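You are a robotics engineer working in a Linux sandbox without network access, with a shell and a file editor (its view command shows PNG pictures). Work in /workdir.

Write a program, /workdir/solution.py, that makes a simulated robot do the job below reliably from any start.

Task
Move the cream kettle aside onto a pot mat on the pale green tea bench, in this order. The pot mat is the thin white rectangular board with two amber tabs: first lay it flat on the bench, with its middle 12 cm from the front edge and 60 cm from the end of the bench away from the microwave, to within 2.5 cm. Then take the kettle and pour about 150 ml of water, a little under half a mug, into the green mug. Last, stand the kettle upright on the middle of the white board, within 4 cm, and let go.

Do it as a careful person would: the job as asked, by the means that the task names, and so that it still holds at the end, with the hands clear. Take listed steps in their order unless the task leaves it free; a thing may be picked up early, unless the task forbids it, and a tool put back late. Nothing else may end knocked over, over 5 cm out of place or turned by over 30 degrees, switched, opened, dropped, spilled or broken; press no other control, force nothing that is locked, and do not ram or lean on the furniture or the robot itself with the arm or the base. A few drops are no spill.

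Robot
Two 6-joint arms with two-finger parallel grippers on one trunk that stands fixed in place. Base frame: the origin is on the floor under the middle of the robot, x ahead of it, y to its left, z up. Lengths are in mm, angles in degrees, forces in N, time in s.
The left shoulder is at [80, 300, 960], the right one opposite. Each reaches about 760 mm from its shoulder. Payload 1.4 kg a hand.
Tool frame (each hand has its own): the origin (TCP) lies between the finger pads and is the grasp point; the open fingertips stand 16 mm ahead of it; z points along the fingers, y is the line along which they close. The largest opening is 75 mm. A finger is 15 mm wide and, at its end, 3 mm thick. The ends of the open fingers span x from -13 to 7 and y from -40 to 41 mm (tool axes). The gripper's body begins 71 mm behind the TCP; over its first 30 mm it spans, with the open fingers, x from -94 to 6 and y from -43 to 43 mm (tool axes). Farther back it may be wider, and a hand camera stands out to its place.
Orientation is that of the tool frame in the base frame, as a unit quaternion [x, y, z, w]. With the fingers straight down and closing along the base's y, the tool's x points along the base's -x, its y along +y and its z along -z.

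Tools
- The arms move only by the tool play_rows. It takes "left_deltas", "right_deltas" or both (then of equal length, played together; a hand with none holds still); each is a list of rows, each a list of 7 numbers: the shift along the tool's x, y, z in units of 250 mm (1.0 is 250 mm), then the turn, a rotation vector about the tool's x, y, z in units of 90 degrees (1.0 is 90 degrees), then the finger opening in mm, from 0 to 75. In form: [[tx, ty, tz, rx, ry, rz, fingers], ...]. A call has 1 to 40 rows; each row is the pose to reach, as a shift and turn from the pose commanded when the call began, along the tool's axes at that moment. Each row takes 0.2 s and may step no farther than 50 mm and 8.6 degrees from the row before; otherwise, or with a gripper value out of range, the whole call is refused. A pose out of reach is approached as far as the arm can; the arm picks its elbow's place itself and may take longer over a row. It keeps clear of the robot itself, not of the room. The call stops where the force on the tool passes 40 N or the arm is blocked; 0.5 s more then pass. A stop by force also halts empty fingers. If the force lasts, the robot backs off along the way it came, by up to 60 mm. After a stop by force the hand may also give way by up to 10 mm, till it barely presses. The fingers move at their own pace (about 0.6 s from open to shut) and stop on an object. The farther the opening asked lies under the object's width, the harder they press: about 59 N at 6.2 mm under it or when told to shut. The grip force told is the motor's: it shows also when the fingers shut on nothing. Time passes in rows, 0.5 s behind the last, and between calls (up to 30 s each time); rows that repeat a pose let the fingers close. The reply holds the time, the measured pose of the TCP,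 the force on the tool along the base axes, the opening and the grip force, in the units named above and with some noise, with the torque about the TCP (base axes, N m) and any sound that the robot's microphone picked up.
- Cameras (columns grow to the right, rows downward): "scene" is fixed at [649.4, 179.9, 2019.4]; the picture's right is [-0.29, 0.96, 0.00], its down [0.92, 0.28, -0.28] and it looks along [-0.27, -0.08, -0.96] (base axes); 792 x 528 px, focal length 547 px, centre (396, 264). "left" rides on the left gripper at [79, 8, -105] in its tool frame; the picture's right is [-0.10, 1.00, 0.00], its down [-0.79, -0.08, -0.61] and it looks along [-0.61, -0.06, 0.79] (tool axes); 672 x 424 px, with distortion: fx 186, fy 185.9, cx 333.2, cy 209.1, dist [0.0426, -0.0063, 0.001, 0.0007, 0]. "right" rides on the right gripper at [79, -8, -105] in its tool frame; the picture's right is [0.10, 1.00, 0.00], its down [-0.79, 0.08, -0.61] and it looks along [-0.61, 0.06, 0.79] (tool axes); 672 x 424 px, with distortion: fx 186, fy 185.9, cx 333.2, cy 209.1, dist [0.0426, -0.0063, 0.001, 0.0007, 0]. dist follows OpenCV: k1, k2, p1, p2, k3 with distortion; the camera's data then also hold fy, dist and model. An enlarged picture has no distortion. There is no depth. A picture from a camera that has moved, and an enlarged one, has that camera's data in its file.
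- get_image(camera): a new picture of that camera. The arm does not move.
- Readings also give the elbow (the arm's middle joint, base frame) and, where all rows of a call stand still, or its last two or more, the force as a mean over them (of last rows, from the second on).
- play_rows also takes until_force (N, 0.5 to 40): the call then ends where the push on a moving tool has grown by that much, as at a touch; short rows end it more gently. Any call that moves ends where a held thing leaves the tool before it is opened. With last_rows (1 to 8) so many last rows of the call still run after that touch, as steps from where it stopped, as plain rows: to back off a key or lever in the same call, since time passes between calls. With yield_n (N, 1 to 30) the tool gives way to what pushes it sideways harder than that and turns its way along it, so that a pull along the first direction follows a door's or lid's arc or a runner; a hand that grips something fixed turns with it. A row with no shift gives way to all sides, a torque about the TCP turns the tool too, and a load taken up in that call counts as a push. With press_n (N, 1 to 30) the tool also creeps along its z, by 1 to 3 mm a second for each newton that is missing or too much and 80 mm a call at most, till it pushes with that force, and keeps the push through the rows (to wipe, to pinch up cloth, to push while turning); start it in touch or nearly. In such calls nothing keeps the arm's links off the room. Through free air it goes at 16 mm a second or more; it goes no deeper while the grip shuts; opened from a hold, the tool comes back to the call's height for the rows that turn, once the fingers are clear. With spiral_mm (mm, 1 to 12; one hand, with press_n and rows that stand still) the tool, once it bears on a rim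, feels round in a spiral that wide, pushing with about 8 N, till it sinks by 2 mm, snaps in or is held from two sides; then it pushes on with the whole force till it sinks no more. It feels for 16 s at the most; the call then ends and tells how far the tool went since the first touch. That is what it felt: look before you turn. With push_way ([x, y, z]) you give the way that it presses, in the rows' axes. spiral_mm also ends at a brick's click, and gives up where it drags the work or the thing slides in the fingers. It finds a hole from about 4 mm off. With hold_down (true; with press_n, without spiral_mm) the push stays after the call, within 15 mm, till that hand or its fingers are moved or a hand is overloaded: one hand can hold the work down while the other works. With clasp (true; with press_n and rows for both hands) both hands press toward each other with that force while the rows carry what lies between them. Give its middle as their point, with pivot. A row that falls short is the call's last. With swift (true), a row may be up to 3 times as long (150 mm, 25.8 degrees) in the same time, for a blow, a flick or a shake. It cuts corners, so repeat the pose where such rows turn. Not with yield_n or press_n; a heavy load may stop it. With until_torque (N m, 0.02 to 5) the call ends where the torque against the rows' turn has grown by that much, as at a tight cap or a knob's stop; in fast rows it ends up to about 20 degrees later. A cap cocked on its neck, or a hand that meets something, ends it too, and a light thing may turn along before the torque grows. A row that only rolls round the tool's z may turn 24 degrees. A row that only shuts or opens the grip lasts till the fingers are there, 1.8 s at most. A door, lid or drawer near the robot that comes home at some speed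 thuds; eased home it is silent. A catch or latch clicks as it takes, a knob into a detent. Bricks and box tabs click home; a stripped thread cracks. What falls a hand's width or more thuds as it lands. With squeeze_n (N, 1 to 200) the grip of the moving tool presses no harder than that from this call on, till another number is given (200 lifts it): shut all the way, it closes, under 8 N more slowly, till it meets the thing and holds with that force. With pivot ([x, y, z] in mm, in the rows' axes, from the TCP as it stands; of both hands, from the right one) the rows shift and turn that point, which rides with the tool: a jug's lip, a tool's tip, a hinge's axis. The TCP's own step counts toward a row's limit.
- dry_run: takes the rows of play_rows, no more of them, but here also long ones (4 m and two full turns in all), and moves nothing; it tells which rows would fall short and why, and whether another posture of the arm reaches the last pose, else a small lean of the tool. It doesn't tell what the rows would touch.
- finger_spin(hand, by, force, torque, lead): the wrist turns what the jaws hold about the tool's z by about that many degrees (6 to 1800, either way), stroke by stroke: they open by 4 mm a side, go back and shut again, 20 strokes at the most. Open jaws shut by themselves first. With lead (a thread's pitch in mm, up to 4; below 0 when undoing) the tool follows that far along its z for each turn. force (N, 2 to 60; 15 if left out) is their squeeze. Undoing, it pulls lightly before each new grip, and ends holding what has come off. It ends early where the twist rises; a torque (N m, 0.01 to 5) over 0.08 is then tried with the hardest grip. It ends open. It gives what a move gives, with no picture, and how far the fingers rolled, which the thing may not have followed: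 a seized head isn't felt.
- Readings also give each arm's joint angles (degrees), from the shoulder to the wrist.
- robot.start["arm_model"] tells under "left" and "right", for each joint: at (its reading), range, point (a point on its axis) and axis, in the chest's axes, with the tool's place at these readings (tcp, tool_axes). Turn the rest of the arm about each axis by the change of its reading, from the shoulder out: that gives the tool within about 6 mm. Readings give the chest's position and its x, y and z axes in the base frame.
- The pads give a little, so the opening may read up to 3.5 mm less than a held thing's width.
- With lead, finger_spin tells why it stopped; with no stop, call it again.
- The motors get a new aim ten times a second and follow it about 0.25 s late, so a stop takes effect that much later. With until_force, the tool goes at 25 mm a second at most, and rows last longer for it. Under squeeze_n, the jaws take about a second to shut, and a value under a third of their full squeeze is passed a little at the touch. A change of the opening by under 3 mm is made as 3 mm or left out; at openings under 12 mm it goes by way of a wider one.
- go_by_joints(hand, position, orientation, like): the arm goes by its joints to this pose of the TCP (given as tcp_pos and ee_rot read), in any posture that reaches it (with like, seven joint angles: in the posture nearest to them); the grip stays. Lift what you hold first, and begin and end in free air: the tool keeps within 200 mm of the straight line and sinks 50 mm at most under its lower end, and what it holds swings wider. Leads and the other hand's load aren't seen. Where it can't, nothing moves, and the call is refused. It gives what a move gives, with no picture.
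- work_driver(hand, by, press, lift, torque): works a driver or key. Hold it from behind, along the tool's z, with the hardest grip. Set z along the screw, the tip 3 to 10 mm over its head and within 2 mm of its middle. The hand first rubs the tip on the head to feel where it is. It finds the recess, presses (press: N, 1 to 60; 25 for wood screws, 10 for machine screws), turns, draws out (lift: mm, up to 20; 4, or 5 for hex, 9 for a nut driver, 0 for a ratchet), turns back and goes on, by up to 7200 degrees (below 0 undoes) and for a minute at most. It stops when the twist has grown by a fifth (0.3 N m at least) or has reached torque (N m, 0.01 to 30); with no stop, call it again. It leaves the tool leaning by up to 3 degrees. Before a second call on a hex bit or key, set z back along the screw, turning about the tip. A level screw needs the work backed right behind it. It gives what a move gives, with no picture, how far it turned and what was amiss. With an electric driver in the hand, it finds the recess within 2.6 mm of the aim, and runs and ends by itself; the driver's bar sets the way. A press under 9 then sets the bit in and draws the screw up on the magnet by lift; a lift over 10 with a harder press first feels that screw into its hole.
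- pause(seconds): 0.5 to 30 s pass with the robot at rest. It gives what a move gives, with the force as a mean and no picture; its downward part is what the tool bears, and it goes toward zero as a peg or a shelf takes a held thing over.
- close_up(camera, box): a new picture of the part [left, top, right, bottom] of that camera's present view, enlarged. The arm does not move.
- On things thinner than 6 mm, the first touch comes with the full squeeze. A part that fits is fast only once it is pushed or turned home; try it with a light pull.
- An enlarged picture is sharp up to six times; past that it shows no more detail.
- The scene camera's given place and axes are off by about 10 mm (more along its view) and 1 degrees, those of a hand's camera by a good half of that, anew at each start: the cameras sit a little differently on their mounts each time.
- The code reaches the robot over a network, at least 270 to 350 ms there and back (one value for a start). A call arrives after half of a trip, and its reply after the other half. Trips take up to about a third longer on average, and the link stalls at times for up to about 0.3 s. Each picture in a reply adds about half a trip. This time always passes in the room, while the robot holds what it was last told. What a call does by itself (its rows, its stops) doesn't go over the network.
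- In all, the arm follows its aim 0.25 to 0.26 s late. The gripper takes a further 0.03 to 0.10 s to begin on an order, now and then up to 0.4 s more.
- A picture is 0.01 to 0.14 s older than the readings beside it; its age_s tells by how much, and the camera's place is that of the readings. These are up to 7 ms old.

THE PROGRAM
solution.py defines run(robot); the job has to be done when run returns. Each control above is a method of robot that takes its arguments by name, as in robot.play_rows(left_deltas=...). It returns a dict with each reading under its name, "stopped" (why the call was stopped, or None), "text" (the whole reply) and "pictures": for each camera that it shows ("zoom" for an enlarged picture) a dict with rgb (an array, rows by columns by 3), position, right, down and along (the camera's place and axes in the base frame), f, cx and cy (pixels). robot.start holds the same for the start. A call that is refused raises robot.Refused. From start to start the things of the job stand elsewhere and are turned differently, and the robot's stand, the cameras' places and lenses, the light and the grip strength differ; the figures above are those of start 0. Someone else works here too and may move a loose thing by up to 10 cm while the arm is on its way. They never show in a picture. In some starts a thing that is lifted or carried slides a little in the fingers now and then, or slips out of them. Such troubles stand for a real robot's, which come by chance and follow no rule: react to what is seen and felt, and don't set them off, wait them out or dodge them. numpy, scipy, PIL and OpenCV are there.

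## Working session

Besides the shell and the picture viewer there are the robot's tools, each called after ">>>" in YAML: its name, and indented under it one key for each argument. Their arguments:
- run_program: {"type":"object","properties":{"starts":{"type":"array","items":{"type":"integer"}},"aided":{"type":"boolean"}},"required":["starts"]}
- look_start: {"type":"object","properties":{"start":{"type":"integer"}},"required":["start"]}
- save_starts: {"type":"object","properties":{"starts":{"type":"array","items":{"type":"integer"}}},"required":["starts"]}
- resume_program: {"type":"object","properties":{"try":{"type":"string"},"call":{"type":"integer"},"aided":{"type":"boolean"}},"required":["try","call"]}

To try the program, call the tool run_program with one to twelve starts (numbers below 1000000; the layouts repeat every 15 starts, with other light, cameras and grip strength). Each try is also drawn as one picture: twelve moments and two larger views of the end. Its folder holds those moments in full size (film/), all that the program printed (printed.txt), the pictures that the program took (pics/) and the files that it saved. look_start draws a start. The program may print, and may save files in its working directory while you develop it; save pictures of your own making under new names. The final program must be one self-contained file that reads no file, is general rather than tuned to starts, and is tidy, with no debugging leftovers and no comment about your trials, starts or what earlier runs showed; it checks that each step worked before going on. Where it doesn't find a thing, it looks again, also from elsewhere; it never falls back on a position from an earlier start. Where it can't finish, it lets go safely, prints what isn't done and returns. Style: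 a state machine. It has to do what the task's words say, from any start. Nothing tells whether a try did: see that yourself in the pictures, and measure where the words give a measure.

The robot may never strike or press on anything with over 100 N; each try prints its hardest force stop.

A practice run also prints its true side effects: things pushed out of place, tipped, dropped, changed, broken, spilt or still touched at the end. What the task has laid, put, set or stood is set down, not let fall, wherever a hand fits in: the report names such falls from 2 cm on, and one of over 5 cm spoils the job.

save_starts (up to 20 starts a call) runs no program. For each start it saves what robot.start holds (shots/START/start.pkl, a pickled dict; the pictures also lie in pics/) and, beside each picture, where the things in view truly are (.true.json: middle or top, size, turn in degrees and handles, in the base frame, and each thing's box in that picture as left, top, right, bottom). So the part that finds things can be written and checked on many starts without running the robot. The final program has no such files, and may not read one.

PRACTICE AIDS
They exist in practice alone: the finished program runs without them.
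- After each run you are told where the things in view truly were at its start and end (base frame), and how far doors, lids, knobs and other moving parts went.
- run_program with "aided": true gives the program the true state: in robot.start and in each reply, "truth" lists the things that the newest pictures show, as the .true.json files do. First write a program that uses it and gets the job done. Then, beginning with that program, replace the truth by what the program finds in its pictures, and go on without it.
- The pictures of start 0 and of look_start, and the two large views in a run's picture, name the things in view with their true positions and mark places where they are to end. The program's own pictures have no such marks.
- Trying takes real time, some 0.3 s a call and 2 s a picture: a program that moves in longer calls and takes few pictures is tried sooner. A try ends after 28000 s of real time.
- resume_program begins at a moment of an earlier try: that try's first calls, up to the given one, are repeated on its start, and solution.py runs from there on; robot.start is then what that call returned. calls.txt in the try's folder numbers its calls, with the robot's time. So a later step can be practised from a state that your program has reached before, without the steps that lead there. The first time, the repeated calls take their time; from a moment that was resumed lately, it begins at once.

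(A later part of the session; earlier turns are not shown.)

```bash
cd /workdir && cat src/c_view.py src/d_things.py
```

```text
# Colour contrasts: weights on log red, green and blue that are higher inside an outline.
ANY = vec(0, 0, 0)
DARK = vec(-1, -1, -1) / 3
GREEN = vec(-0.5, 1, -0.5)
WHITE = -DARK - GREEN
AMBER = vec(0.7, 0, -0.7)
BLUE = vec(-0.8, -0.2, 1)


class Placed:
    """Something whose pose is guessed, to within the doubt (mm along and degrees about x, y, z)."""

    MIDDLE = np.zeros(3)
    LEAST_QUALITY = 0.47

    def __init__(self, pose, doubt):
        self.pose = self.guess = pose
        self.doubt = np.array(doubt, float)

    def local(self, points):
        return (points - self.pose[0]) @ self.pose[1]

    def world(self, points):
        return points @ self.pose[1].T + self.pose[0]

    def strayed(self):
        return np.r_[self.pose[0] - self.guess[0], rotvec(self.pose[1] @ self.guess[1].T)]

    def shift(self, change):
        self.pose = self.pose[0] + change[:3], from_rotvec(change[3:]) @ self.pose[1]


class View(Placed):
    """A picture with its camera, and the solids that may hide things from it."""

    def __init__(self, picture, doubt, screens=()):
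        axes = Rotation.from_matrix(np.c_[picture["right"], picture["down"], picture["along"]]).as_matrix()
        super().__init__((np.array(picture["position"], float), axes), np.repeat(doubt, 3))
        self.tone = np.log(picture["rgb"].astype(np.float32) + 15)
        self.size = np.array(self.tone.shape[1::-1])
        self.focal = vec(picture["f"], picture.get("fy", picture["f"]))
        self.centre = vec(picture["cx"], picture["cy"]) - 0.5
        self.lens = np.array(picture.get("dist", np.zeros(5)), float)
        self.screens, self.soft = list(screens), {}

    def project(self, points):
        p = self.local(points)
        depth = np.maximum(p[..., 2], 1e-3)
        x, y = np.clip(p[..., 0] / depth, -2.2, 2.2), np.clip(p[..., 1] / depth, -2.2, 2.2)
        k1, k2, p1, p2, _ = self.lens
        r2 = np.minimum(x * x + y * y, 5)
        radial = 1 + k1 * r2 + k2 * r2 * r2
        bent = [x * radial + 2 * p1 * x * y + p2 * (r2 + 2 * x * x), y * radial + 2 * p2 * x * y + p1 * (r2 + 2 * y * y)]
        return np.where(p[..., 2:] > 20, np.stack(bent, -1) * self.focal + self.centre, -1e4)

    def inside(self, pixels, border=3):
        return np.all((pixels >= border) & (pixels < self.size - border), axis=-1)

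    def slope(self, points):
        """Pixels moved for each mm that the points move along x, y and z."""
        return np.stack([self.project(points + axis) for axis in (X, Y, Z)], -1) - self.project(points)[..., None]

    def hidden(self, points, thing):
        """Which of the points lie behind a screen or behind the thing itself."""
        hidden = np.zeros(len(points), bool)
        for solid in self.screens + [thing] * isinstance(thing, (Kettle, Mug)):
            starts = solid.local(points)
            rays = solid.local(self.pose[0]) - starts
            length = np.linalg.norm(rays, axis=1, keepdims=True)
            nearest = ((solid.MIDDLE - starts) * rays).sum(axis=1, keepdims=True) / length
            shares = np.clip(nearest + np.arange(-140, 141, 5), 3, length - 20) / length
            hidden |= solid.holds(starts[:, None] + shares[..., None] * rays[:, None]).any(axis=1)
        return hidden

    def trace(self, thing):
        """The part of the thing's outline in sight: points, pixels, outward normals, pixels a mm, contrasts."""
        points, along, outward, contrast = thing.outline(thing.local(self.pose[0]))
        places = thing.world(points)
        pixels, slope = self.project(places), self.slope(places) @ thing.pose[1]
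        tangent = np.einsum("nij,nj->ni", slope, along)
        normals = tangent[:, ::-1] * [1, -1] / (np.linalg.norm(tangent, axis=1, keepdims=True) + 1e-9)
        normals *= np.sign(np.einsum("ni,nij,nj->n", normals, slope, outward))[:, None]
        scale = np.linalg.norm(np.einsum("ni,nij->nj", normals, slope), axis=1)
        seen = self.inside(pixels) & (np.linalg.norm(tangent, axis=1) > 0.25 * scale) & (scale > 0)
        seen[seen] = ~self.hidden(places[seen], thing)
        return points[seen], pixels[seen], normals[seen], scale[seen], contrast[seen]

    def marks(self, thing, reach):
        """Where the picture has an edge within that many mm of each point of the thing's outline."""
        points, pixels, normals, scale, contrast = self.trace(thing)
        if len(points) < 20:
            return None
        pitch = np.maximum(0.5, scale * reach / 16)[:, None]
        offsets = np.arange(-22, 23) * pitch
        across = pixels[:, None] + offsets[..., None] * normals[:, None]
        aside = (normals[:, ::-1] * [1, -1] * np.maximum(1, 0.8 * scale)[:, None])[:, None]
        profile = np.mean([sample(self.tone, across + k * aside) for k in (-1.5, -0.5, 0.5, 1.5)], axis=0)
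        rise = edge_height(-4.5 * ndimage.gaussian_filter1d(profile, 1.5, axis=1, order=1), contrast[:, None])
        width = np.maximum(2, scale * reach)[:, None]
        merit = np.sqrt(np.maximum(rise, 0)) * np.maximum(0, 1 - 0.5 * (offsets / width) ** 2)
        crest = np.c_[np.zeros((len(rise), 1), bool), (rise[:, 1:-1] >= rise[:, :-2]) & (rise[:, 1:-1] > rise[:, 2:])]
        best = np.argmax(merit[:, :-1] * crest, axis=1)
        rows = np.arange(len(best))
        before, top, after = (rise[rows, best + k] for k in (-1, 0, 1))
        found = offsets[rows, best] + pitch[:, 0] * np.clip((before - after) / (2 * (before - 2 * top + after) - 1e-9), -0.5, 0.5)
        trust = np.where(best > 0, top ** 2 / (top ** 2 + 0.07 ** 2), 0)
        return Marks(self, thing, points, pixels + found[:, None] * normals, normals, np.maximum(0.5, 0.6 * scale), trust)

    def softened(self, sigma):
        if sigma not in self.soft:
            self.soft[sigma] = cv2.GaussianBlur(self.tone, (0, 0), sigma)
        return self.soft[sigma]

    def likely_shifts(self, thing, shifts, blur):
        """For each shift of the thing, how well its outline lies on the picture's edges."""
        points, _, normals, scale, contrast = self.trace(thing)
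        if len(points) < 20:
            return np.zeros(len(shifts))
        keep = slice(None, None, len(points) // 90 + 1)
        sigma = max(1.0, np.round(2 * blur * np.median(scale)) / 2)
        soft, reach = self.softened(sigma), sigma * normals[keep]
        pixels = self.project(thing.world(points[keep]) + shifts[:, None])
        across = sample(soft, pixels - reach) - sample(soft, pixels + reach)
        along = sample(soft, pixels - reach[:, ::-1] * [1, -1]) - sample(soft, pixels + reach[:, ::-1] * [1, -1])
        rise = edge_height(across, contrast[keep])
        merit = rise / (np.abs(rise) + 2 * np.abs(edge_height(along, contrast[keep])) + 0.08)
        return (merit * self.inside(pixels)).mean(axis=1) * len(points) / (len(points) + 20)


def sample(image, pixels):
    return cv2.remap(image, pixels.astype(np.float32), None, cv2.INTER_LINEAR, borderMode=cv2.BORDER_REPLICATE)


def edge_height(step, contrast):
    return np.where(contrast.any(axis=-1), (step * contrast).sum(axis=-1), np.linalg.norm(step, axis=-1) / 2)


@dataclass
class Marks:
    """Edge points of a picture that belong to points of a thing."""

    view: View
    thing: Placed
    points: np.ndarray
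    pixels: np.ndarray
    normals: np.ndarray
    noise: np.ndarray
    trust: np.ndarray

    def misses(self):
        return ((self.view.project(self.thing.world(self.points)) - self.pixels) * self.normals).sum(axis=1) / self.noise

    def agreement(self):
        return self.trust / (1 + (self.misses() / 2.5) ** 4)

    def quality(self):
        return self.agreement().sum() / (len(self.points) + 20)


def adjust(all_marks, movers, slack):
    """One least-squares step of the movers toward the marks. Misses far beyond the slack count little."""
    doubts = np.concatenate([mover.doubt for mover in movers])
    matrix = np.eye(len(doubts))
    pull = np.concatenate([mover.strayed() for mover in movers]) / (doubts + 1e-9) * (doubts > 0)
    for marks in all_marks:
        places, misses = marks.thing.world(marks.points), marks.misses()
        slope = np.einsum("ni,nij->nj", marks.normals, marks.view.slope(places)) / marks.noise[:, None]
        J = np.hstack([((mover is marks.thing) - (mover is marks.view))
                       * np.c_[slope, np.radians(np.cross(places - mover.pose[0], slope))] for mover in movers]) * doubts
        weights = 0.3 * marks.trust / (1 + (misses / slack) ** 2) ** 2
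        matrix += (J.T * weights) @ J
        pull += (J.T * weights) @ misses
    for mover, change in zip(movers, (-np.linalg.solve(matrix, pull) * doubts).reshape(-1, 6)):
        mover.shift(change)


def snap(view, thing, reaches=(12, 9, 6, 4, 3, 3)):
    """Draw the thing onto the picture's edges. Gives the last marks."""
    marks = None
    for reach in reaches:
        marks = view.marks(thing, reach)
        if marks is None:
            return None
        for _ in range(2):
            adjust([marks], [thing], slack=reach)
    return marks


def lattice(spread, step):
    """Offsets that fill the spread along x, y and z, at most a step apart."""
    counts = np.ceil(np.maximum(spread, 0) / step).astype(int)
    return np.stack(np.meshgrid(*[step * np.arange(-n, n + 1.0) for n in counts]), -1).reshape(-1, 3)


def find(view, thing, spread, turns=(0,), tips=(0,), pivot=0 * Z, step=6, tries=5):
    """Seek a copy of the thing within that spread of its pose, turned about its z and tipped about its y. Gives its marks, or None."""
    swings = [turn(Y, tip) @ turn(Z, degrees) for degrees in turns for tip in tips]
    poses = [join(thing.pose, (pivot - swing @ pivot, swing)) for swing in swings]
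    thing, near, leads = copy(thing), lattice(np.minimum(spread, 40), step), []
    for cell in lattice(np.subtract(spread, 40), 80):
        for pose in poses:
            thing.pose = moved(pose, cell)
            merits = view.likely_shifts(thing, near, 0.7 * step)
            leads.append(np.c_[thing.pose[0] + near, np.tile(rotvec(pose[1] @ poses[0][1].T), (len(near), 1)), merits])
    leads, found = np.vstack(leads), []
    for _ in range(tries):
        lead = leads[leads[:, 6].argmax()].copy()
        leads[np.linalg.norm(leads[:, :6] - lead[:6], axis=1) < 2.2 * step, 6] = -1
        thing = copy(thing)
        thing.pose = thing.guess = lead[:3], from_rotvec(lead[3:6]) @ poses[0][1]
        found.append(snap(view, thing))
    best = max(filter(None, found), key=Marks.quality, default=None)
    return best if best and best.quality() > thing.LEAST_QUALITY else None


def fuse(sightings):
    """Move things and cameras till all the sightings, pairs of a thing and marks of it, agree. Gives new marks."""
    all_marks = [replace(marks, thing=thing, trust=marks.agreement()) for thing, marks in sightings if marks]
    movers = list({id(mover): mover for marks in all_marks for mover in (marks.thing, marks.view)}.values())
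    for slack in (1e3, 1e3, 1e3, 10):
        adjust(all_marks, movers, slack)
    all_marks = [marks.view.marks(marks.thing, 3) or marks for marks in all_marks]
    for slack in (3, 3):
        adjust(all_marks, movers, slack)
    return all_marks


def find_in_all(views, thing, spread, turns=(0,)):
    """Marks of the thing from each view that shows it. The first find narrows the search."""
    found = []
    for view in views:
        marks = find(view, thing, spread, turns)
        if marks:
            found.append(marks)
            thing, spread, turns = marks.thing, np.minimum(spread, 60), (0,) if len(turns) == 1 else (-5, 0, 5)
    return found


def level(thing, height):
    """The same thing standing level at that height, free to slide and turn."""
    return type(thing)(upright((*thing.pose[0][:2], height), yaw(thing.pose[1])), (60, 60, 0, 0, 0, 10))
def strokes(*parts):
    """Join parts of an outline: points, directions along and outward, and the contrast."""
    return [np.vstack([np.broadcast_to(part[i], np.shape(part[0])) for part in parts]) for i in range(4)]


def ring(radius, height, contrast, outward=(1, 0), count=40):
    """A level circle. Outward is given as its parts away from the axis and upward."""
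    angles = np.arange(count) * 2 * np.pi / count
    spokes = np.c_[np.cos(angles), np.sin(angles), np.zeros(count)]
    return radius * spokes + height * Z, np.cross(Z, spokes), outward[0] * spokes + outward[1] * Z, contrast


def only(part, keep):
    return [np.broadcast_to(values, part[0].shape)[keep] for values in part]


def line(start, end, outward, contrast, count):
    return np.linspace(start, end, 2 * count + 1)[1::2], (end - start) / norm(end - start), outward, contrast


def frame(middle, first, second, contrast, spacing):
    """A rectangle with these half sides."""
    return [line(middle + s * a - b, middle + s * a + b, s * a / norm(a), contrast, max(1, int(2 * norm(b) / spacing)))
            for a, b in ((first, second), (second, first)) for s in (-1, 1)]


def flanks(eye, profile, contrast, count):
    """The two sides of a turned body, given as heights and radii, as the eye sees them."""
    heights = np.linspace(profile[0][0], profile[0][-1], 2 * count + 1)[1::2]
    radii = np.interp(heights, *profile)
    taper = np.interp(heights + 0.5, *profile) - np.interp(heights - 0.5, *profile)
    cosine = (radii + taper * (eye[2] - heights)) / norm(eye[:2])
    parts = []
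    for side in (-1, 1):
        angles = np.arctan2(eye[1], eye[0]) + side * np.arccos(np.clip(cosine, -1, 1))
        spokes = np.c_[np.cos(angles), np.sin(angles), np.zeros(count)]
        part = radii[:, None] * spokes + heights[:, None] * Z, taper[:, None] * spokes + Z, spokes, contrast
        parts.append(only(part, np.abs(cosine) < 0.9))
    return parts


def within_turned(points, profile):
    return np.hypot(points[..., 0], points[..., 1]) < np.interp(points[..., 2], *profile, left=0, right=0) - 1.5


class Kettle(Placed):
    """Origin in the middle of its foot, y toward the spout."""

    HEIGHTS = vec(13, 100, 190)
    RADII = vec(79.3, 69.3, 58.9)
    FOOT = vec(78.2, 15.0, 77.8, 0.4)                  # radius and height of its upper and its lower edge
    LID = vec(58.2, 197.7, 58.5, 195.0)                # the same for the lid
    HANDLE = vec([-76, 34.5], [-110, 44.2], [-120.8, 52.7], [-127.2, 67.2], [-121.6, 157.7], [-113.5, 172], [-98.4, 179.8], [-66, 177.2])
    TUBE = vec(10.8)
    GAUGE = vec(77.3, 33.7, 65.8, 143.8, 12.2, 168.2)  # radius and height of its ends, half its width, bearing
    SPOUT = vec(21.4, 55.0, 194.8, 6.1, 74.5, 193.5)
    SWITCH = vec(113.0, 22.0, 14.0, 11.0, 209.5)       # radius and height of its middle, half its sides, bearing
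    LIP = vec(0, 78, 194)
    GRIP = vec(0, -125, 104)
    HEAVY = vec(0, 0, 60)
    MIDDLE = vec(0, 0, 100)

    def outline(self, eye):
        lid, shoulder = ring(*self.LID[:2], DARK), ring(*self.LID[2:4], DARK, (1, -1))
        foot, sole = ring(*self.FOOT[:2], DARK, (-1, 1)), ring(*self.FOOT[2:], DARK, (1, -1))
        near, round_ = lid[0][:, :2] @ eye[:2] > 0, lid[0][:, 1] < 40
        from_above = eye[2] > self.LID[1] + 30
        parts = [*flanks(eye, (self.HEIGHTS, self.RADII), ANY, 18), only(foot, near), only(sole, near),
                 only(lid, round_ & ~near & from_above), only(shoulder, round_ & near)]
        front = heading(self.GAUGE[5])
        if eye @ front > max(90, 0.25 * norm(eye)):
            low, high = self.GAUGE[0] * front + self.GAUGE[1] * Z, self.GAUGE[2] * front + self.GAUGE[3] * Z
            parts += frame((low + high) / 2, (high - low) / 2, self.GAUGE[4] * np.cross(Z, front), DARK, 7)
        if from_above:
            parts += [line(self.SPOUT[:3] * [s, 1, 1], self.SPOUT[3:] * [s, 1, 1], s * X + Y, ANY, 4) for s in (-1, 1)]
            out = heading(self.SWITCH[4])
            parts += frame(self.SWITCH[0] * out + self.SWITCH[1] * Z, self.SWITCH[2] * out, self.SWITCH[3] * np.cross(Z, out), DARK, 6)[1:]
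        path = np.c_[np.zeros(len(self.HANDLE)), self.HANDLE]
        for start, end, count in zip(path, path[1:], (5, 3, 3, 12, 2, 2, 4)):
            points, along, _, _ = line(start, end, X, DARK, count)
            sight = np.cross(np.cross(along, eye - points), along)
            distance = np.maximum(np.linalg.norm(sight, axis=1, keepdims=True), self.TUBE + 1)
            sight, sine = sight / distance, self.TUBE / distance
            aside = np.cross(along, sight) * np.sqrt(1 - sine ** 2)
            parts += [(points + self.TUBE * (s * aside + sine * sight), along, s * aside, DARK) for s in (-1, 1)]
        return strokes(*parts)

    def holds(self, points):
        return within_turned(points, ([0, *self.HEIGHTS, 198], [77, *self.RADII, 60]))


class Mug(Placed):
    """Origin in the middle of its foot."""

    HEIGHTS = vec(8, 50, 92)
    RADII = vec(37.3, 38.0, 39.0)
    LINING = vec(37.6, 95.0)                           # radius and height of the white lining's edge
    RIM = vec(39.0, 94.0)
    SOLE = vec(36.5, 1.9)
    MIDDLE = vec(0, 0, 50)
    BORE, FLOOR = 33.8, 5.5
    LEVELS = np.arange(1, 92, 0.5)
    LEAST_QUALITY = 0.33

    def outline(self, eye):
        rim, sole = ring(*self.RIM, 2 * GREEN, count=32), ring(*self.SOLE, 2 * GREEN, count=32)
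        facing = rim[0][:, :2] @ eye[:2] / self.RIM[0] - self.RIM[0]
        return strokes(ring(*self.LINING, -2 * GREEN, count=32), only(rim, facing < 0), only(sole, facing > 40),
                       *flanks(eye, (self.HEIGHTS, self.RADII), 2 * GREEN, 10))

    def holds(self, points):
        return within_turned(points, ([4, 92], [35, 37]))


class Mat(Placed):
    """Origin in the middle of its underside, y along its length."""

    HALF = vec(75.0, 100.0)
    TAB = vec(61.5, 10.0, 14.5)                        # where the tabs' middles are, and their half sides
    THICK = 4.0
    MIDDLE = vec(0, 0, 2)

    def outline(self, eye):
        top = self.THICK * Z
        tabs = [part for s in (-1, 1) for part in frame(top + s * self.TAB[0] * X, self.TAB[1] * X, self.TAB[2] * Y, AMBER, 5)]
        return strokes(*frame(top, self.HALF[0] * X, self.HALF[1] * Y, WHITE, 8), *tabs)


class Bench(Placed):
    """Origin at the corner of its top between the front edge and the end away from the microwave."""

    SLAB = vec(30.0)

    def outline(self, eye):
        below = -self.SLAB * Z * (eye[0] < 0)
        return strokes(line(below, below + 1000 * Y, -X, 3 * GREEN, 80), line(0 * X, 520 * X, -Y, 3 * GREEN, 60))


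class Gripper(Placed):
    """In the tool's frame. Its outline is that of the fingers in their own hand's camera."""

    INNER = vec([-6.3, 14], [-18.5, 0.4], [-44, -38.7])                          # x and z on a finger's inner face
    OUTER = vec([5.6, 2.6, 13], [6.1, 6.8, -12.4], [8.2, 21.3, -52.7], [9.3, 20.6, -66])     # y counted from that face
    MIDDLE = vec(-40, 0, -100)

    def __init__(self, pose, gap):
        super().__init__(pose, np.zeros(6))
        self.gap = float(gap)

    def outline(self, eye):
        parts = []
        for side in (-1, 1):
            inner = np.insert(self.INNER, 1, 0, axis=1)
            for path, outward in ((inner, -Y - X), (self.OUTER, Y)):
                path = (path + self.gap / 2 * Y) * [1, side, 1]
                parts += [line(a, b, outward * [1, side, 1], DARK, 7) for a, b in zip(path, path[1:])]
        return strokes(*parts)

    def holds(self, points):
        x, y, z = points[..., 0], np.abs(points[..., 1]), points[..., 2]
        root = (20 - z) / 88
        fingers = (root > 0) & (root < 1) & (np.abs(y - self.gap / 2 - 13 * root) < 5 + 13 * root) & (x < 10) & (x > -14 - 65 * root)
        body = (z <= -66) & (z > -115) & (y < 45) & (x < 6) & (x > -96)
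        wrist = (z <= -115) & (z > -240) & (np.hypot(x + 44, y) < 36)
        return fingers | body | wrist


def water_line(view, mug):
    """For each height in the mug, how much bluer its far wall is just below it than just above; NaN where out of sight."""
    eye = mug.local(view.pose[0])
    angles = np.arctan2(eye[1], eye[0]) + np.radians(np.linspace(120, 240, 41))
    wall = Mug.BORE * np.c_[np.cos(angles), np.sin(angles), 0 * angles] + Mug.LEVELS[:, None, None] * Z
    mouth = wall + (eye - wall) * (Mug.LINING[1] - wall[..., 2:]) / (eye[2] - wall[..., 2:])
    pixels = view.project(mug.world(wall))
    seen = (np.hypot(mouth[..., 0], mouth[..., 1]) < Mug.BORE + 0.5) & view.inside(pixels)
    seen[seen] = ~view.hidden(mug.world(wall[seen]), None)
    blue = np.where(seen, sample(view.softened(1.0), pixels) @ BLUE, np.nan)
    below = sum(np.roll(blue, k, axis=0) for k in (1, 2, 3, 4, 5, 6))
    steps = (below - np.roll(below, -7, axis=0)) / 6
    steps[:6] = steps[-6:] = np.nan
    return np.array([np.nanmedian(row) if np.isfinite(row).sum() >= 10 else np.nan for row in steps])
```

```bash
cd /workdir && cat src/e_eyes.py
```

```text
HOLD_AXES = tool_axes(-4, 11, -4)                      # of the tool on the handle, in the kettle's frame


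class Eyes:
    """The three cameras. Each hand's camera is set right by the look of its own fingers."""

    DOUBT = {"scene": (10, 1), "left": (6, 3), "right": (6, 3)}

    def __init__(self, robot, arms):
        self.robot, self.arms = robot, arms
        self.mounts = {"scene": upright((0, 0, 0))}
        for arm, gripper in zip(arms, self.grippers()):
            view = View(robot.start["pictures"][arm.side], (5, 0.6))
            for reach in (8, 6, 4, 3, 3):
                marks = view.marks(gripper, reach)
                for _ in range(2):
                    adjust([marks], [view], slack=reach)
            self.mounts[arm.side] = join(undo(view.guess), view.pose)
        self.frames = {"scene": self.view("scene", robot.start["pictures"]["scene"])}

    def grippers(self):
        return [Gripper(arm.pose(), arm.read("finger_gap")) for arm in self.arms]

    def view(self, camera, picture):
        view = View(picture, self.DOUBT[camera], self.grippers())
        view.pose = view.guess = join(view.pose, self.mounts[camera])
        return view

    def learn(self, camera, view):
        """Keep the correction that fitting has made to this view."""
        self.mounts[camera] = join(self.mounts[camera], join(undo(view.guess), view.pose))

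    def look(self, camera):
        self.frames[camera] = self.view(camera, self.robot.get_image(camera=camera)["pictures"][camera])
        return self.frames[camera]

    def zoom(self, camera, middles, radius):
        """An enlarged view of balls round these points. The camera has not moved since its last look."""
        frame = self.frames[camera]
        pixels = frame.project(np.reshape(middles, (-1, 1, 3)) + radius * np.r_[frame.pose[1].T, -frame.pose[1].T]).reshape(-1, 2)
        low, high = np.clip([pixels.min(axis=0), pixels.max(axis=0)], 0, frame.size)
        size = frame.size * np.clip(np.max((high - low) / frame.size), 1 / 6, 1)
        corner = np.clip((low + high - size) / 2, 0, frame.size - size)
        box = np.r_[corner, corner + size].astype(int).tolist()
        return self.view(camera, self.robot.close_up(camera=camera, box=box)["pictures"]["zoom"])


class Load:
    """The kettle in a hand: how it sits there, and how far the hand truly lies off its readings."""

    def __init__(self, arm, seen):
        self.arm, self.seat = arm, join(undo(arm.pose()), seen)
        self.offset, self.skew = np.zeros(3), np.eye(3)
        standing = turn(Z, yaw(seen[1]))
        self.correct((arm.pose()[0] + standing @ seen[1].T @ (seen[0] - arm.pose()[0]), standing))

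    def kettle_at(self, tool):
        return join((tool[0] + self.offset, tool[1] @ self.skew), self.seat)

    def tool_for(self, kettle):
        place, axes = join(kettle, undo(self.seat))
        return place - self.offset, axes @ self.skew.T

    def correct(self, seen):
        place, axes = join(seen, undo(self.seat))
        self.offset, self.skew = place - self.arm.pose()[0], self.arm.pose()[1].T @ axes
        self.arm.load_at = self.skew @ (self.seat[0] + self.seat[1] @ Kettle.HEAVY)

    def twist(self):
        """The kettle's axes, in those that it has when it sits in the fingers as it should."""
        return HOLD_AXES @ self.skew @ self.seat[1]

    def askew(self):
        return norm(rotvec(self.twist())) > 22

    def pose(self):
        return self.kettle_at(self.arm.pose())

    def aim(self):
        return self.kettle_at(self.arm.aim)
```

```bash
cd /workdir && cat src/f_job.py; cat dbg.py; cat tmp/ed.py
```

```text
TOP = 900.0                                            # height of the bench
MAT_GOAL = vec(120, 600, 0)                            # in the bench's frame
STEPS = LAY, POUR, STAND = "lay the mat", "pour the water", "stand the kettle on the mat"
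FULL_WEIGHT, WATER_WEIGHT = 13.5, 1.5
WANTED_LEVEL = Mug.FLOOR + 150e3 / (np.pi * (Mug.BORE + 0.4) ** 2)
LEVEL_PER_DEGREE = 6.0                                 # the rise in the mug for each further degree of tilt
OPENING = 52

# Joint angles of the right arm: out of the way, and looking down on the bench.
AWAY = vec(-20, -11, 94, 79, 100, -50)
LOOKOUTS = vec([54, -11, 94, 79, 131, -110], [46, -11, 90, 79, 131, -100], [54, -11, 90, 79, 112, -110])

# Stances of the kettle at the mug: its tilt, and how far the lip is held back, aside and up.
WAITING = vec(52, 25, 65, 5)
ARRIVING = vec(52, 30, 60, 85)
ARCH = vec(-45, -5, 80)                                # how far long carries bulge, over the mug and clear of the toaster


def stance_pose(mug, bearing, stance):
    """The kettle's pose at the mug, with the lip as low as the rim and the bench allow."""
    angle, back, aside, up = stance
    height = max(Mug.LINING[1] + 22, 28 + Kettle.LIP[2] * np.cos(np.radians(angle))) + up
    axes = turn(Z, bearing) @ turn(X, -angle)
    return mug + turn(Z, bearing) @ vec(-aside, -back, height) - axes @ Kettle.LIP, axes


def hand_pose(kettle, back=0.0, aside=0.0, up=0.0):
    """The tool's pose at the handle: held back from it, and aside toward the kettle's body."""
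    return join(kettle, (Kettle.GRIP + (19 - back) * HOLD_AXES[:, 2] + vec(0, aside, up), HOLD_AXES))


def kettle_balls(pose):
    return pose[0] + vec(*[[x, y, z] for x, y in ((30, 0), (-30, 0), (0, 30), (0, -30)) for z in (35, 100, 170)]) @ pose[1].T


class Job:
    """The state machine. Each state is a method that gives the next state."""

    MOST_VISITS = {"survey": 9, "approach": 5, "line_up": 5, "aim": 40, "gauge": 30, "pour": 18, "lift": 6, "recover": 5, "check": 4}

    def __init__(self, robot):
        self.robot = robot
        self.left, self.right = Arm(robot, "left"), Arm(robot, "right")
        self.eyes = Eyes(robot, (self.left, self.right))
        self.visits = Counter()
        self.goal = self.mat = self.kettle = self.mug = self.load = None
        self.bearing = self.peak = self.level = 0.0
        self.viewpoint = None
        self.to_do = list(STEPS)

    def run(self):
        state = self.survey
        while state:
            name = state.__name__
            self.visits[name] += 1
            try:
                if self.visits[name] > self.MOST_VISITS.get(name, 9):
                    raise Trouble("it was tried too often")
                state = state()
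            except (Trouble, self.robot.Refused) as trouble:
                print(f"Step '{name}' failed: {trouble}.")
                state = None if name == "give_up" else self.remedy(trouble)
        print("Not done: " + "; ".join(self.to_do) + "." if self.to_do else "All done.")

    def remedy(self, trouble):
        if isinstance(trouble, Stopped) and self.load:
            return self.lift
        return self.recover if isinstance(trouble, (Stopped, Lost)) else self.give_up

    def mark(self, step, done):
        self.to_do = [other for other in STEPS if (not done if other == step else other in self.to_do)]

    # The mat

    def survey(self):
        """Measure where the mat lies on the bench."""
        for lookout in LOOKOUTS:
            self.turn_right_arm(lookout)
            scene, hand = self.eyes.look("scene"), self.eyes.look("right")
            sought = Mat(upright((480, -120, TOP)), (20, 20, 15, 3, 3, 5))
            mat_marks = find_in_all((scene, hand), sought, (200, 360, 0), range(-90, 90, 10))
            if not mat_marks or mat_marks[-1].view is not hand:
                continue
            self.mat = level(mat_marks[0].thing, TOP)
            sightings = [(self.mat, marks) for marks in fuse([(self.mat, marks) for marks in mat_marks])]
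            edges = find(hand, Bench(upright((350, -600, TOP)), (20, 20, 3, 1, 1, 3)), (120, 280, 0), range(-4, 5))
            if edges:
                break
        else:
            raise Trouble("the mat and the bench's end were not seen together")
        bench = level(edges.thing, TOP)
        sightings = [(marks.thing, marks) for marks in fuse(sightings + [(bench, edges)])]
        fuse(sightings + [(bench, snap(scene, copy(bench), (8, 5, 3)))])
        self.eyes.learn("scene", scene)
        self.goal = bench.world(MAT_GOAL)
        laid = norm(self.goal - self.mat.pose[0]) < 10 + 2 * self.visits["slide_mat"]
        self.mark(LAY, laid)
        if not laid:
            return self.slide_mat
        self.turn_right_arm(AWAY)
        return self.hover if self.load else self.find_mug

    def slide_mat(self):
        """Put the shut fingers on the mat and, if it still lies under them, slide it to its place."""
        arm, axes = self.right, tool_axes(35, 55)
        arm.load_at, press = 16 * Z, min(6 + self.visits["slide_mat"], 11)

        def tip(place, height):
            return vec(*place[:2], TOP + Mat.THICK + height) - axes @ arm.load_at, axes

        shift = self.goal - self.mat.pose[0]
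        shift *= 1 + 8 / norm(shift)                   # what the arm's give takes from it
        start = self.mat.pose[0] - X * np.clip(self.mat.pose[0][0] - self.goal[0] + 80, -20, 15)
        if not arm.swing(arm.solve(tip(start, 70), AWAY)):
            raise Trouble("the right arm does not get to the mat")
        down = arm.solve_way(fill_in([arm.aim, tip(start, 30)], 20, 5) + fill_in([tip(start, 30), tip(start, 0)], 10, 5))
        touches = arm.follow(down + down[-1:] * 3, weights=np.r_[np.zeros(len(down)), -press * vec(0.3, 0.7, 1)])
        if touches and not self.mat_shift(self.eyes.look("scene")) > 25:
            end = arm.pose()[0] + shift
            corner = start + (shift * X if shift[0] < 0 else shift * Y)
            slides = arm.go(tip(corner, 0), tip(start + shift, 0), step=14)
            for _ in range(3):
                short = (end - arm.pose()[0]) * (1 - Z)
                slides = slides and 4 < norm(short) < 45 and arm.go(moved(arm.aim, short), step=6)
        arm.follow([arm.joints()] * 3, weights=-press * vec(0.7, 0.3, 0))
        arm.go(moved(arm.aim, 50 * Z), step=15)
        return self.survey

    def turn_right_arm(self, q):
        """Bring the right arm to these joint angles. It takes and leaves the viewpoint's shape well out to the right."""
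        way = [q]
        if q is self.viewpoint:
            way.insert(0, np.r_[-10, q[1:]])
        elif self.viewpoint is not None:
            way, self.viewpoint = [np.r_[-10, self.viewpoint[1:]], AWAY, q], None
        elif not self.right.opening == 0:
            way.insert(0, AWAY)
        if not self.right.swing(*way, opening=0):
            raise Trouble("the right arm was stopped")

    # Taking the kettle

    def hunt(self, thing, spread, turns=(0,)):
        """Seek a thing with the scene camera, then with the hands' cameras from several places."""
        for camera, q in (("scene", AWAY), ("left", AWAY), *(("right", q) for q in LOOKOUTS), ("scene", AWAY)):
            self.turn_right_arm(q)
            marks = find(self.eyes.look(camera), thing, spread, turns)
            if marks:
                self.turn_right_arm(AWAY)
                return marks
        return None

    def find_kettle(self):
        """Find the kettle, and hold the open hand before its handle: at a new place with each try."""
        marks = self.hunt(Kettle(upright((580, 120, TOP + 12)), (20, 20, 4, 0.7, 0.7, 5)), (200, 280, 0), range(-72, 46, 9))
        if not marks:
            raise Trouble("the kettle was not found")
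        self.kettle = upright(marks.thing.pose[0], yaw(marks.thing.pose[1]))
        tries = (self.visits["find_kettle"] - 1) % 3
        far = hand_pose(self.kettle, 200 - 20 * tries, 25, 20 + 15 * tries)
        way = []
        if self.left.aim[1][2, 2] < -0.7:
            way = [(vec(330, 260, 1080), tool_axes(-10, 65)), (vec(420, far[0][1] + 70, 1130), tool_axes(-20, 30))]
        self.move(*way, far, opening=OPENING)
        return self.find_mug if self.mug is None else self.approach

    def find_mug(self):
        """Find the mug. The left arm may hide it, so there is another try once that arm has gone to the kettle."""
        marks = self.hunt(Mug(upright((480, 280, TOP)), (20, 20, 12, 1, 1, 0)), (200, 280, 0))
        if marks:
            self.mug = level(marks.thing, TOP).pose[0]
        elif self.kettle:
            raise Trouble("the mug was not found")
        return self.approach if self.kettle else self.find_kettle

    def move(self, *poses, **options):
        if not self.left.go(*poses, **options):
            raise Stopped("the left arm was stopped")

    def see_kettle(self, spread):
        """Bring the kettle's pose up to date with the left hand's camera. Tells whether it was there."""
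        marks = find(self.eyes.look("left"), Kettle(self.kettle, (15, 15, 15, 3, 3, 3)), np.full(3, spread), step=5, tries=8)
        if marks:
            self.kettle = marks.thing.pose
        return marks is not None

    def approach(self):
        """Bring the fingers round the handle in stages, with a look after each."""
        for spread, back, aside in ((40, 110, 15), (15, 50, 10), (10, 0, 6)):
            if not self.see_kettle(spread):
                self.move(hand_pose(self.kettle, 200, 25, 20))
                return self.find_kettle
            self.move(hand_pose(self.kettle, back, aside), step=14)
            self.left.settle(within=3 + back / 25)
        return self.grip

    def grip(self):
        """Shut the fingers, and see that they hold the handle."""
        self.left.hold(5, opening=0)
        if not 15 < self.left.read("finger_gap") < 28 or not self.see_kettle(10):
            self.let_go()
            return self.find_kettle
        self.load = Load(self.left, self.kettle)
        self.peak = max(self.peak - 4, 0)
        return self.lift

    def carry(self, poses, weights=None, lean=25):
        """Move the kettle through these poses, one a row."""
        arm = self.left
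        arrived = arm.follow(arm.solve_way([self.load.tool_for(pose) for pose in poses], lean), weights)
        if arm.read("finger_gap") < 12 or "left the tool" in (arm.reply["stopped"] or ""):
            raise Lost("the kettle slipped out")
        if not arrived:
            raise Stopped("the left arm was stopped with the kettle")

    def carry_to(self, *poses):
        self.carry(fill_in([self.load.aim(), *poses], 16, 3))

    def arch(self, start, end, rows):
        """Poses of the kettle on a long carry. The joints turn evenly, which keeps the elbow from swinging out."""
        first, last = (self.left.solve(self.load.tool_for(pose), self.left.q) for pose in (start, end))
        return [moved(self.load.kettle_at(self.left.chain(first + share * (last - first))[0]), np.sin(np.pi * share) * ARCH)
                for share in np.arange(1, rows + 1) / rows]

    def lift(self):
        """Take up the weight, lift the kettle straight off, and bring it to the mug without a halt where the arm sags most."""
        self.turn_right_arm(AWAY)
        self.choose_bearing()
        place, axes = start = self.load.pose()
        off, over, clear = ((place + shift, turn(Z, angle) @ axes) for shift, angle in ((40 * Z, -4), (68 * Z, -10), (95 * Z - 10 * X, -16)))
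        way = [start] * 3 + fill_in([start, off], 5.1, 5) + fill_in([off, over, clear], 15, 5) + self.arch(clear, self.at_mug(ARRIVING), 24)
        self.carry(way, np.minimum(self.weight(), self.left.weight + 2 * np.arange(1, len(way) + 1)))
        return self.line_up if POUR in self.to_do else self.bring_back

    def weight(self):
        return FULL_WEIGHT - WATER_WEIGHT * (POUR not in self.to_do)

    # Pouring

    def at_mug(self, stance):
        return stance_pose(self.mug, self.bearing, stance)

    def joints_at_mug(self, stance):
        q = vec(0, -20, 120, 0, 40, 60)
        return self.left.solve(self.load.tool_for(self.at_mug(stance)), q)

    def choose_bearing(self):
        """Pour toward the bearing at which the wrist is nearly straight, where the load bends it least."""
        for self.bearing in range(-20, -90, -2):
            if self.joints_at_mug(WAITING)[4] < 22:
                break

    def choose_viewpoint(self):
        """Joint angles of the right arm from which its camera sees into the mug, clear of the kettle and the left arm."""
        stances = ARRIVING, WAITING, (62, 5, 0, 0), (92, 5, 0, 0)
        obstacles = np.vstack([part for stance in stances
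                               for part in (kettle_balls(self.at_mug(stance)), self.left.balls(self.joints_at_mug(stance)))])
        sights = np.r_[[self.mug + 65 * Z], kettle_balls(self.at_mug(WAITING))[[1, 2, 8]]]
        on_hand = join(undo(self.right.pose()), self.eyes.look("right").pose)

        def cost(q):
            balls, camera = self.right.balls(q), join(self.right.chain(q)[0], on_hand)
            rays = (sights - camera[0]) @ camera[1]
            u, v = rays[:, :2].T / np.maximum(rays[:, 2], 1)
            unseen = np.maximum(0, np.abs(u) - (1.25, 1.4, 1.4, 1.4)) + np.maximum(0, np.abs(v) - 0.8)
            behind_fingers = np.clip(np.minimum(np.minimum(0.35 + 0.85 * v, 0.75) - np.abs(u - 0.05), v + 0.2), 0, 1)
            x, y, z = turn(Z, -self.bearing) @ (camera[0] - self.mug - Mug.LINING[1] * Z)
            steep, aside = np.degrees([np.arctan2(z, np.hypot(x, y)), np.arctan2(x, -y)])
            too_near = max(0, 150 - cdist(balls, obstacles).min()) + max(0, TOP + 270 - balls[4:, 2].min())
            return too_near + 60 * np.sum(unseen + behind_fingers) - min(steep, 58) - 0.25 * min(aside, 80) + 0.01 * norm((x, y, z))

        bounds = (10, 90), (0, 100), (20, 120), (-80, 80), (15, 165), (-110, 110)
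        return differential_evolution(cost, bounds, popsize=10, maxiter=60, seed=self.visits["line_up"], polish=False).x

    def raised(self):
        """The kettle's pose, brought straight up to the height of its high stance at the mug."""
        start = self.load.aim()
        return moved(start, (self.at_mug(ARRIVING)[0] - start[0]) * Z)

    def line_up(self):
        """Hold the kettle high beside the mug, and bring the right hand's camera over them."""
        self.turn_right_arm(AWAY)
        self.choose_bearing()
        self.carry_to(self.raised(), self.at_mug(ARRIVING))
        self.left.settle(within=6)
        self.viewpoint = self.choose_viewpoint()
        self.turn_right_arm(self.viewpoint)
        self.eyes.look("right")
        return self.aim

    def see_load(self, views, others=()):
        """Correct the held kettle's pose by these views, jointly with sightings of other things in them."""
        kettle = Kettle(self.load.pose(), (20, 20, 20, 4, 4, 4))
        kettle_marks = find_in_all(views, kettle, (36, 36, 24))
        if kettle_marks:
            fuse([(kettle, marks) for marks in kettle_marks] + list(others))
            self.load.correct(kettle.pose)
        return kettle_marks

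    def aim(self):
        """See the kettle and the mug together, and bring the kettle to wait beside the mug."""
        before = self.load.pose()
        middles = self.mug + 30 * Z, before[0] + before[1] @ Kettle.MIDDLE
        views = [self.eyes.zoom(camera, middles, 140) for camera in ("scene", "right")]
        for view in views:
            view.screens.append(Kettle(before, np.zeros(6)))
        sought = Mug(upright(self.mug), (20, 20, 12, 2, 2, 0))
        mug_marks = find_in_all(views, sought, (120, 120, 0))
        if not mug_marks:
            return self.line_up
        for view in views:
            view.screens.pop()
        mug = level(mug_marks[0].thing, TOP)
        kettle_marks = self.see_load(views, [(mug, marks) for marks in mug_marks])
        strayed, self.mug = norm(mug.pose[0] - self.mug), mug.pose[0]
        if self.peak:
            self.peak += min(tilt(self.load.pose()[1]) - tilt(before[1]), 2)
        if not kettle_marks:
            return self.find_load
        if self.load.askew():
            return self.bring_back
        if strayed > 40 or not {marks.view for marks in mug_marks} & {marks.view for marks in kettle_marks}:
            return self.line_up
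        distance, angle = apart(self.load.aim(), self.at_mug(WAITING))
        if distance > 15 or angle > 5:
            self.carry_to(self.at_mug(WAITING))
            return self.aim
        return self.gauge

    def find_load(self):
        """The kettle is not where the hand should have it: seek it in all the ways that it can turn in the fingers."""
        self.turn_right_arm(AWAY)
        kettle = Kettle(self.load.pose(), (15, 15, 15, 5, 5, 5))
        for camera in ("scene", "left"):
            marks = find(self.eyes.look(camera), kettle, (32, 32, 32), range(-70, 31, 10), range(-20, 51, 10), Kettle.GRIP, step=8, tries=12)
            if marks:
                self.load.correct(marks.thing.pose)
                break
        return self.line_up if POUR in self.to_do and not self.load.askew() else self.bring_back

    def gauge(self):
        """Read the level in the mug."""
        lines = []
        for camera in ("right", "scene"):
            view = self.eyes.zoom(camera, self.mug + 60 * Z, 75)
            view.screens.append(Kettle(self.load.pose(), np.zeros(6)))
            marks = find(view, Mug(upright(self.mug), (25, 25, 25, 3, 3, 0)), (40, 40, 0), step=5)
            steps = water_line(view, marks.thing) if marks else np.full(len(Mug.LEVELS), np.nan)
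            if np.isfinite(steps[np.abs(Mug.LEVELS - WANTED_LEVEL + 3) < 12]).all():
                lines.append(Mug.LEVELS[np.nanargmax(steps)] if np.nanmax(steps) > 0.04 else 0.0)
                if lines[-1]:
                    break
        if not lines or max(lines) < self.level - 5:
            return self.line_up
        self.level = max(lines)
        if self.level < WANTED_LEVEL - 2.5:
            return self.pour
        self.mark(POUR, True)
        return self.bring_back

    def pour(self):
        """Tip the kettle over the mug for a moment, a little farther than the last time."""
        self.peak = self.peak + np.clip(0.85 * (WANTED_LEVEL - self.level) / LEVEL_PER_DEGREE - 0.15, 0, 3.5) if self.peak else 63.0
        if self.peak > 102:
            raise Trouble("no more water comes")
        angles = np.maximum(self.peak - vec(9, 9, 0, 0, 14, 14), WAITING[0])
        keys = np.array([WAITING, *[(angle, 5, 0, 0) for angle in angles], WAITING])
        rows = np.cumsum([0, 7, 1, 5, 8, 3, 1, 7])
        stances = np.array([np.interp(np.arange(rows[-1] + 1), rows, column) for column in keys.T]).T
        self.carry([self.at_mug(stance) for stance in stances], lean=3)
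        return self.aim

    # Setting down

    def bring_back(self):
        """Take the right arm away, and see that the mat is still in its place."""
        self.turn_right_arm(AWAY)
        if self.mat_shift(self.eyes.look("scene"), self.load.pose()) < 15 and LAY not in self.to_do:
            return self.hover
        self.carry_to(self.raised())
        return self.survey

    def mat_shift(self, view, *kettles):
        """How far from its last place the view shows the mat, beside a kettle at that pose. NaN where it does not show it."""
        view.screens += [Kettle(pose, np.zeros(6)) for pose in kettles]
        sought = Mat(self.mat.pose, (15, 15, 0, 0, 0, 4))
        found = [find(view, sought, (spread, spread, 0), turns) for spread, turns in ((12, (0,)), (120, (-10, 0, 10)))]
        best = max(filter(None, found), key=Marks.quality, default=None)
        return norm(best.thing.pose[0] - self.mat.pose[0]) if best else np.nan

    def spot(self):
        """Where the kettle is to stand: on the mat's middle, or well off that while only the grip is changed."""
        return upright(self.mat.pose[0] - 4 * X + 55 * Y * (POUR in self.to_do), 0.8 * yaw(self.load.twist()) - 10)

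    def hover(self):
        """Hold the kettle upright just over the mat, and look at the two."""
        place, axes = self.spot()
        way = fill_in([self.load.aim(), self.raised()], 18, 3)
        way += self.arch(way[-1], (place + vec(-30, 0, 65 + 30 * self.load.askew()), turn(Z, 10) @ axes), 30)
        self.carry(way, np.linspace(self.left.weight, self.weight(), len(way)), lean=45)
        view = self.eyes.zoom("scene", place + 100 * Z, 210)
        kettle = Kettle(self.load.pose(), (20, 20, 5, 4, 4, 4))
        marks = find(view, kettle, (36, 36, 0)) or find(self.eyes.look("right"), kettle, (36, 36, 24))
        if marks:
            self.load.correct(marks.thing.pose)
        elif self.visits["find_load"] < 3:
            return self.find_load
        if self.mat_shift(view, self.load.pose()) > 15:
            self.mark(LAY, False)
            return self.lift
        return self.set_down

    def set_down(self):
        """Lower the kettle, hand its weight over to the mat, and let go. One that the wrist cannot hold upright lands on its edge."""
        arm, place = self.left, self.spot()
        held = self.load.kettle_at(arm.chain(arm.solve(self.load.tool_for(place), arm.q))[0])
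        edge = -Kettle.FOOT[2] * heading(np.degrees(np.arctan2(held[1][2, 1], held[1][2, 0])))
        touch = place[0] + (place[1] - held[1]) @ edge, held[1]
        way = fill_in([self.load.aim(), moved(touch, 32 * Z)], 8, 2) + fill_in([moved(touch, 32 * Z), touch], 5, 2)
        shares = np.linspace(0, 1, 12)
        with suppress(Stopped):
            self.carry(way + [between(touch, place, share) for share in shares], arm.weight * np.r_[np.ones(len(way)), 1 - shares], lean=45)
        if abs(self.load.pose()[0][2] - TOP) > 50:
            raise Stopped("the kettle does not rest on the mat")
        self.let_go()
        return self.find_kettle if POUR in self.to_do else self.check

    def let_go(self):
        """Relax the arm where it is, open the fingers and draw them off the handle on the level."""
        arm, self.load = self.left, None
        arm.trim = np.zeros(6)
        arm.follow([arm.joints()] * 3, np.zeros(3))
        place, axes = arm.pose()
        place = place + 5 * axes[:, 1]
        arm.go((place, axes), opening=OPENING, rest=4)
        facing = turn(Z, yaw(axes @ HOLD_AXES.T))
        self.move(*[(place + facing @ vec(-back, 0, up), facing @ HOLD_AXES) for back, up in ((70, 0), (130, 40))], step=14)

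    def check(self):
        """See that the kettle stands upright on the middle of the mat, and the mat in its place."""
        marks = self.hunt(Kettle(upright(self.mat.pose[0] + Mat.THICK * Z), (20, 20, 4, 2, 2, 5)), (120, 120, 0), range(-70, 31, 10))
        if not marks:
            return self.find_kettle
        kettle = marks.thing.pose
        self.mark(LAY, not self.mat_shift(self.eyes.frames["scene"], kettle) > 15)
        self.mark(STAND, norm((kettle[0] - self.mat.pose[0])[:2]) < 32 and tilt(kettle[1]) < 8)
        return self.find_kettle if self.to_do else None

    # Mishaps

    def recover(self):
        """The kettle has slipped out, or the hand has met something: back off and begin anew."""
        self.let_go()
        return self.find_kettle if POUR in self.to_do else self.check

    def give_up(self):
        """Stand the kettle down if it is in the air, and take the hands away."""
        self.turn_right_arm(AWAY)
        if self.load and self.left.weight:
            self.hover()
            self.set_down()
        elif self.load:
            self.let_go()


def run(robot):
    Job(robot).run()
# development wrapper: logs each state with the truth beside it
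import sys; sys.path.insert(0,'/workdir')
from dev import things,true_mug,true_k,extra,quiet_end
import pickle,time,traceback
np.set_printoptions(precision=1,suppress=True,linewidth=220)
LOG=[]; FINDS=[]
class Spy:
    def __init__(s,r): s.r=r; s.start=r.start; s.Refused=r.Refused; s.truth=r.start.get('truth',[]); s.t=0; s.n=0; s.seen=set()
    def __getattr__(s,name):
        def call(**k):
            r=getattr(s.r,name)(**k); s.n+=1
            if r.get('truth'): s.truth=r['truth']
            s.t=r.get('time_s',s.t)
            e=[l for l in (extra(r) or []) if name=='play_rows' and not l.startswith('stops so far')]
            if e: print('   >>',s.n,s.t,e)
            return r
        return call
_find=find
def find(view,thing,*a,**k):
    q=type(thing).LEAST_QUALITY; thing.LEAST_QUALITY=-1; t=time.process_time()
    m=_find(view,thing,*a,**k); del thing.LEAST_QUALITY
    if m: del m.thing.LEAST_QUALITY
    ok=m is not None and m.quality()>q
    FINDS.append(f"{type(thing).__name__}@{getattr(view,'tag','')}:"+(f"{m.quality():.2f}/{len(m.points)}" if m else '--')+('' if ok else '!'))
    return m if ok else None
_view=Eyes.view
def view(self,camera,picture):
    v=_view(self,camera,picture); v.tag=f"{camera[0]}{getattr(self.robot,'n',0)}"; return v
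Eyes.view=view
_wl=water_line
def water_line(v,m):
    w=_wl(v,m); ok=np.isfinite(w)
    FINDS.append(f"W {Mug.LEVELS[np.nanargmax(w)]}:{np.nanmax(w):.3f} seen {Mug.LEVELS[ok].min()}" if ok.any() else 'W blind'); return w
def facts(j,name):
    T=things({'truth':j.robot.truth}); o=[]
    try:
        if name in('survey','slide_mat','check') and 'place mat blank' in T:
            m=T['place mat blank']; by=T['tea bench']['top'][1]
            o.append(f"mat true {(np.array(m['centre'])-[450,by-150,902])[:2]} yaw {m['yaw']}")
        if name=='survey': o.append(f"est {(j.mat.pose[0]-j.goal)[:2]}")
        if name=='check' and T: K,Rk=true_k({'truth':j.robot.truth}); o.append(f"kettle-mat {K-m['centre']} tilt {tilt(Rk):.1f}")
        if name in('find_mug','aim') and 'mug' in T: o.append(f"mug err {(j.mug-true_mug(T))[:2]}")
        if name in('find_kettle','approach','grip') and T:
            K,Rk=true_k({'truth':j.robot.truth}); o.append(f"K {K} est-true {j.kettle[0]-K} {rotvec(j.kettle[1]@Rk.T)} tcp-in-K {Rk.T@(j.left.pose()[0]-K)} gap {j.left.read('finger_gap')}")
        if j.load and name!='grip' and T:
            K,Rk=true_k({'truth':j.robot.truth}); P=j.load.pose()
            if name in('aim','pour','lift','line_up'):
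                lip=lambda k,m: turn(Z,-j.bearing)@(k[0]+k[1]@Kettle.LIP-m)
                o.append(f"lip true {lip((K,Rk),true_mug(T))} est {lip(P,j.mug+95*Z)} tilt {tilt(Rk):.1f} rot err {Rk.T@rotvec(P[1]@Rk.T)}")
            elif name!='gauge': o.append(f"K {K} tilt {tilt(Rk):.1f} est-true {P[0]-K} {rotvec(P[1]@Rk.T)}")
    except KeyError as e: o.append(f'no {e}')
    if j.load and name in('grip','lift','hover','bring_back') and T: o.append(seat(j))
    if j.load and name not in('aim','gauge'): o.append(f"trk {j.left.pose()[0]-j.left.aim[0]} lead {norm(j.left.pose()[0]-j.left.command[0]):.0f} gap {j.left.read('finger_gap')}")
    if name=='line_up': o.append(f'bearing {j.bearing} view {j.viewpoint}')
    if name=='gauge': o.append(f'level {j.level}')
    if name=='pour': o.append(f'peak {j.peak:.1f}')
    return ' '.join(o)
SNAPS={}
ARM_KEYS='command aim q drag trim opening weight load_at'.split()
def save_state(j,name):
    import copy as cp
    SNAPS[j.robot.n]=cp.deepcopy(dict(name=name,arms=[{k:getattr(a,k) for k in ARM_KEYS} for a in (j.left,j.right)],mounts=j.eyes.mounts,mat=j.mat and j.mat.pose,
        load=j.load and {k:v for k,v in vars(j.load).items() if k!='arm'},job={k:v for k,v in vars(j).items() if k not in('robot','left','right','eyes','mat','load')}))
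    pickle.dump(SNAPS,open('states.pkl','wb'))
def restore(robot,run,call):
    s=pickle.load(open(f'/workdir/runs/{run}/states.pkl','rb'))[call]
    def init(self,robot,arms): self.robot,self.arms,self.mounts,self.frames=robot,arms,s['mounts'],{}
    Eyes.__init__=init; j=Job(Spy(robot)); vars(j).update(s['job'])
    for a,d in zip((j.left,j.right),s['arms']): vars(a).update(d)
    if s['mat']: j.mat=Mat(s['mat'],(60,60,0,0,0,10))
    if s['load']: j.load=Load.__new__(Load); vars(j.load).update(s['load'],arm=j.left)
    j.visits[s['name']]-=1
    return j,s['name']
def seat(j):
    K,Rk=true_k({'truth':j.robot.truth}); p,R=j.left.pose(); return f"seat {Rk.T@(p-K)} {rotvec(Rk.T@R@HOLD_AXES.T)} grip {j.left.read('grip_force')}"
def wrap(name):
    f=getattr(Job,name)
    def g(self):
        save_state(self,name)
        try: return f(self)
        except Exception as e:
            if not isinstance(e,Trouble): traceback.print_exc(file=sys.stdout)
            raise
        finally:
            print(f"{self.robot.n} {self.robot.t} [{name}]",facts(self,name),*FINDS); FINDS.clear()
    g.__name__=name; setattr(Job,name,g)
for n in STATES: wrap(n)
def run(robot):
    j=Job(Spy(robot)); j.run()
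    print('\n'*2+' '*1500)
    print('END',j.robot.t,'level',j.level,'peak',round(j.peak,1),'todo',j.to_do,{k:v for k,v in j.visits.items() if v>1})
import re
def sub(path,a,b,n=1):
    s=open(path).read(); assert s.count(a)>=1,(path,a); open(path,'w').write(s.replace(a,b) if n==0 else s.replace(a,b,n))
def method(path,name,new):
    s=open(path).read(); m=re.search(r'    def '+name+r'\(self.*?(?=\n\n    def |\n\n    # |\n\n\n|\Z)',s,re.S); assert m,name
    open(path,'w').write(s[:m.start()]+new.strip('\n')+s[m.end():])
G,A,V,T,E,J=[f'/workdir/src/{n}.py' for n in('a_geom','b_arm','c_view','d_things','e_eyes','f_job')]
```

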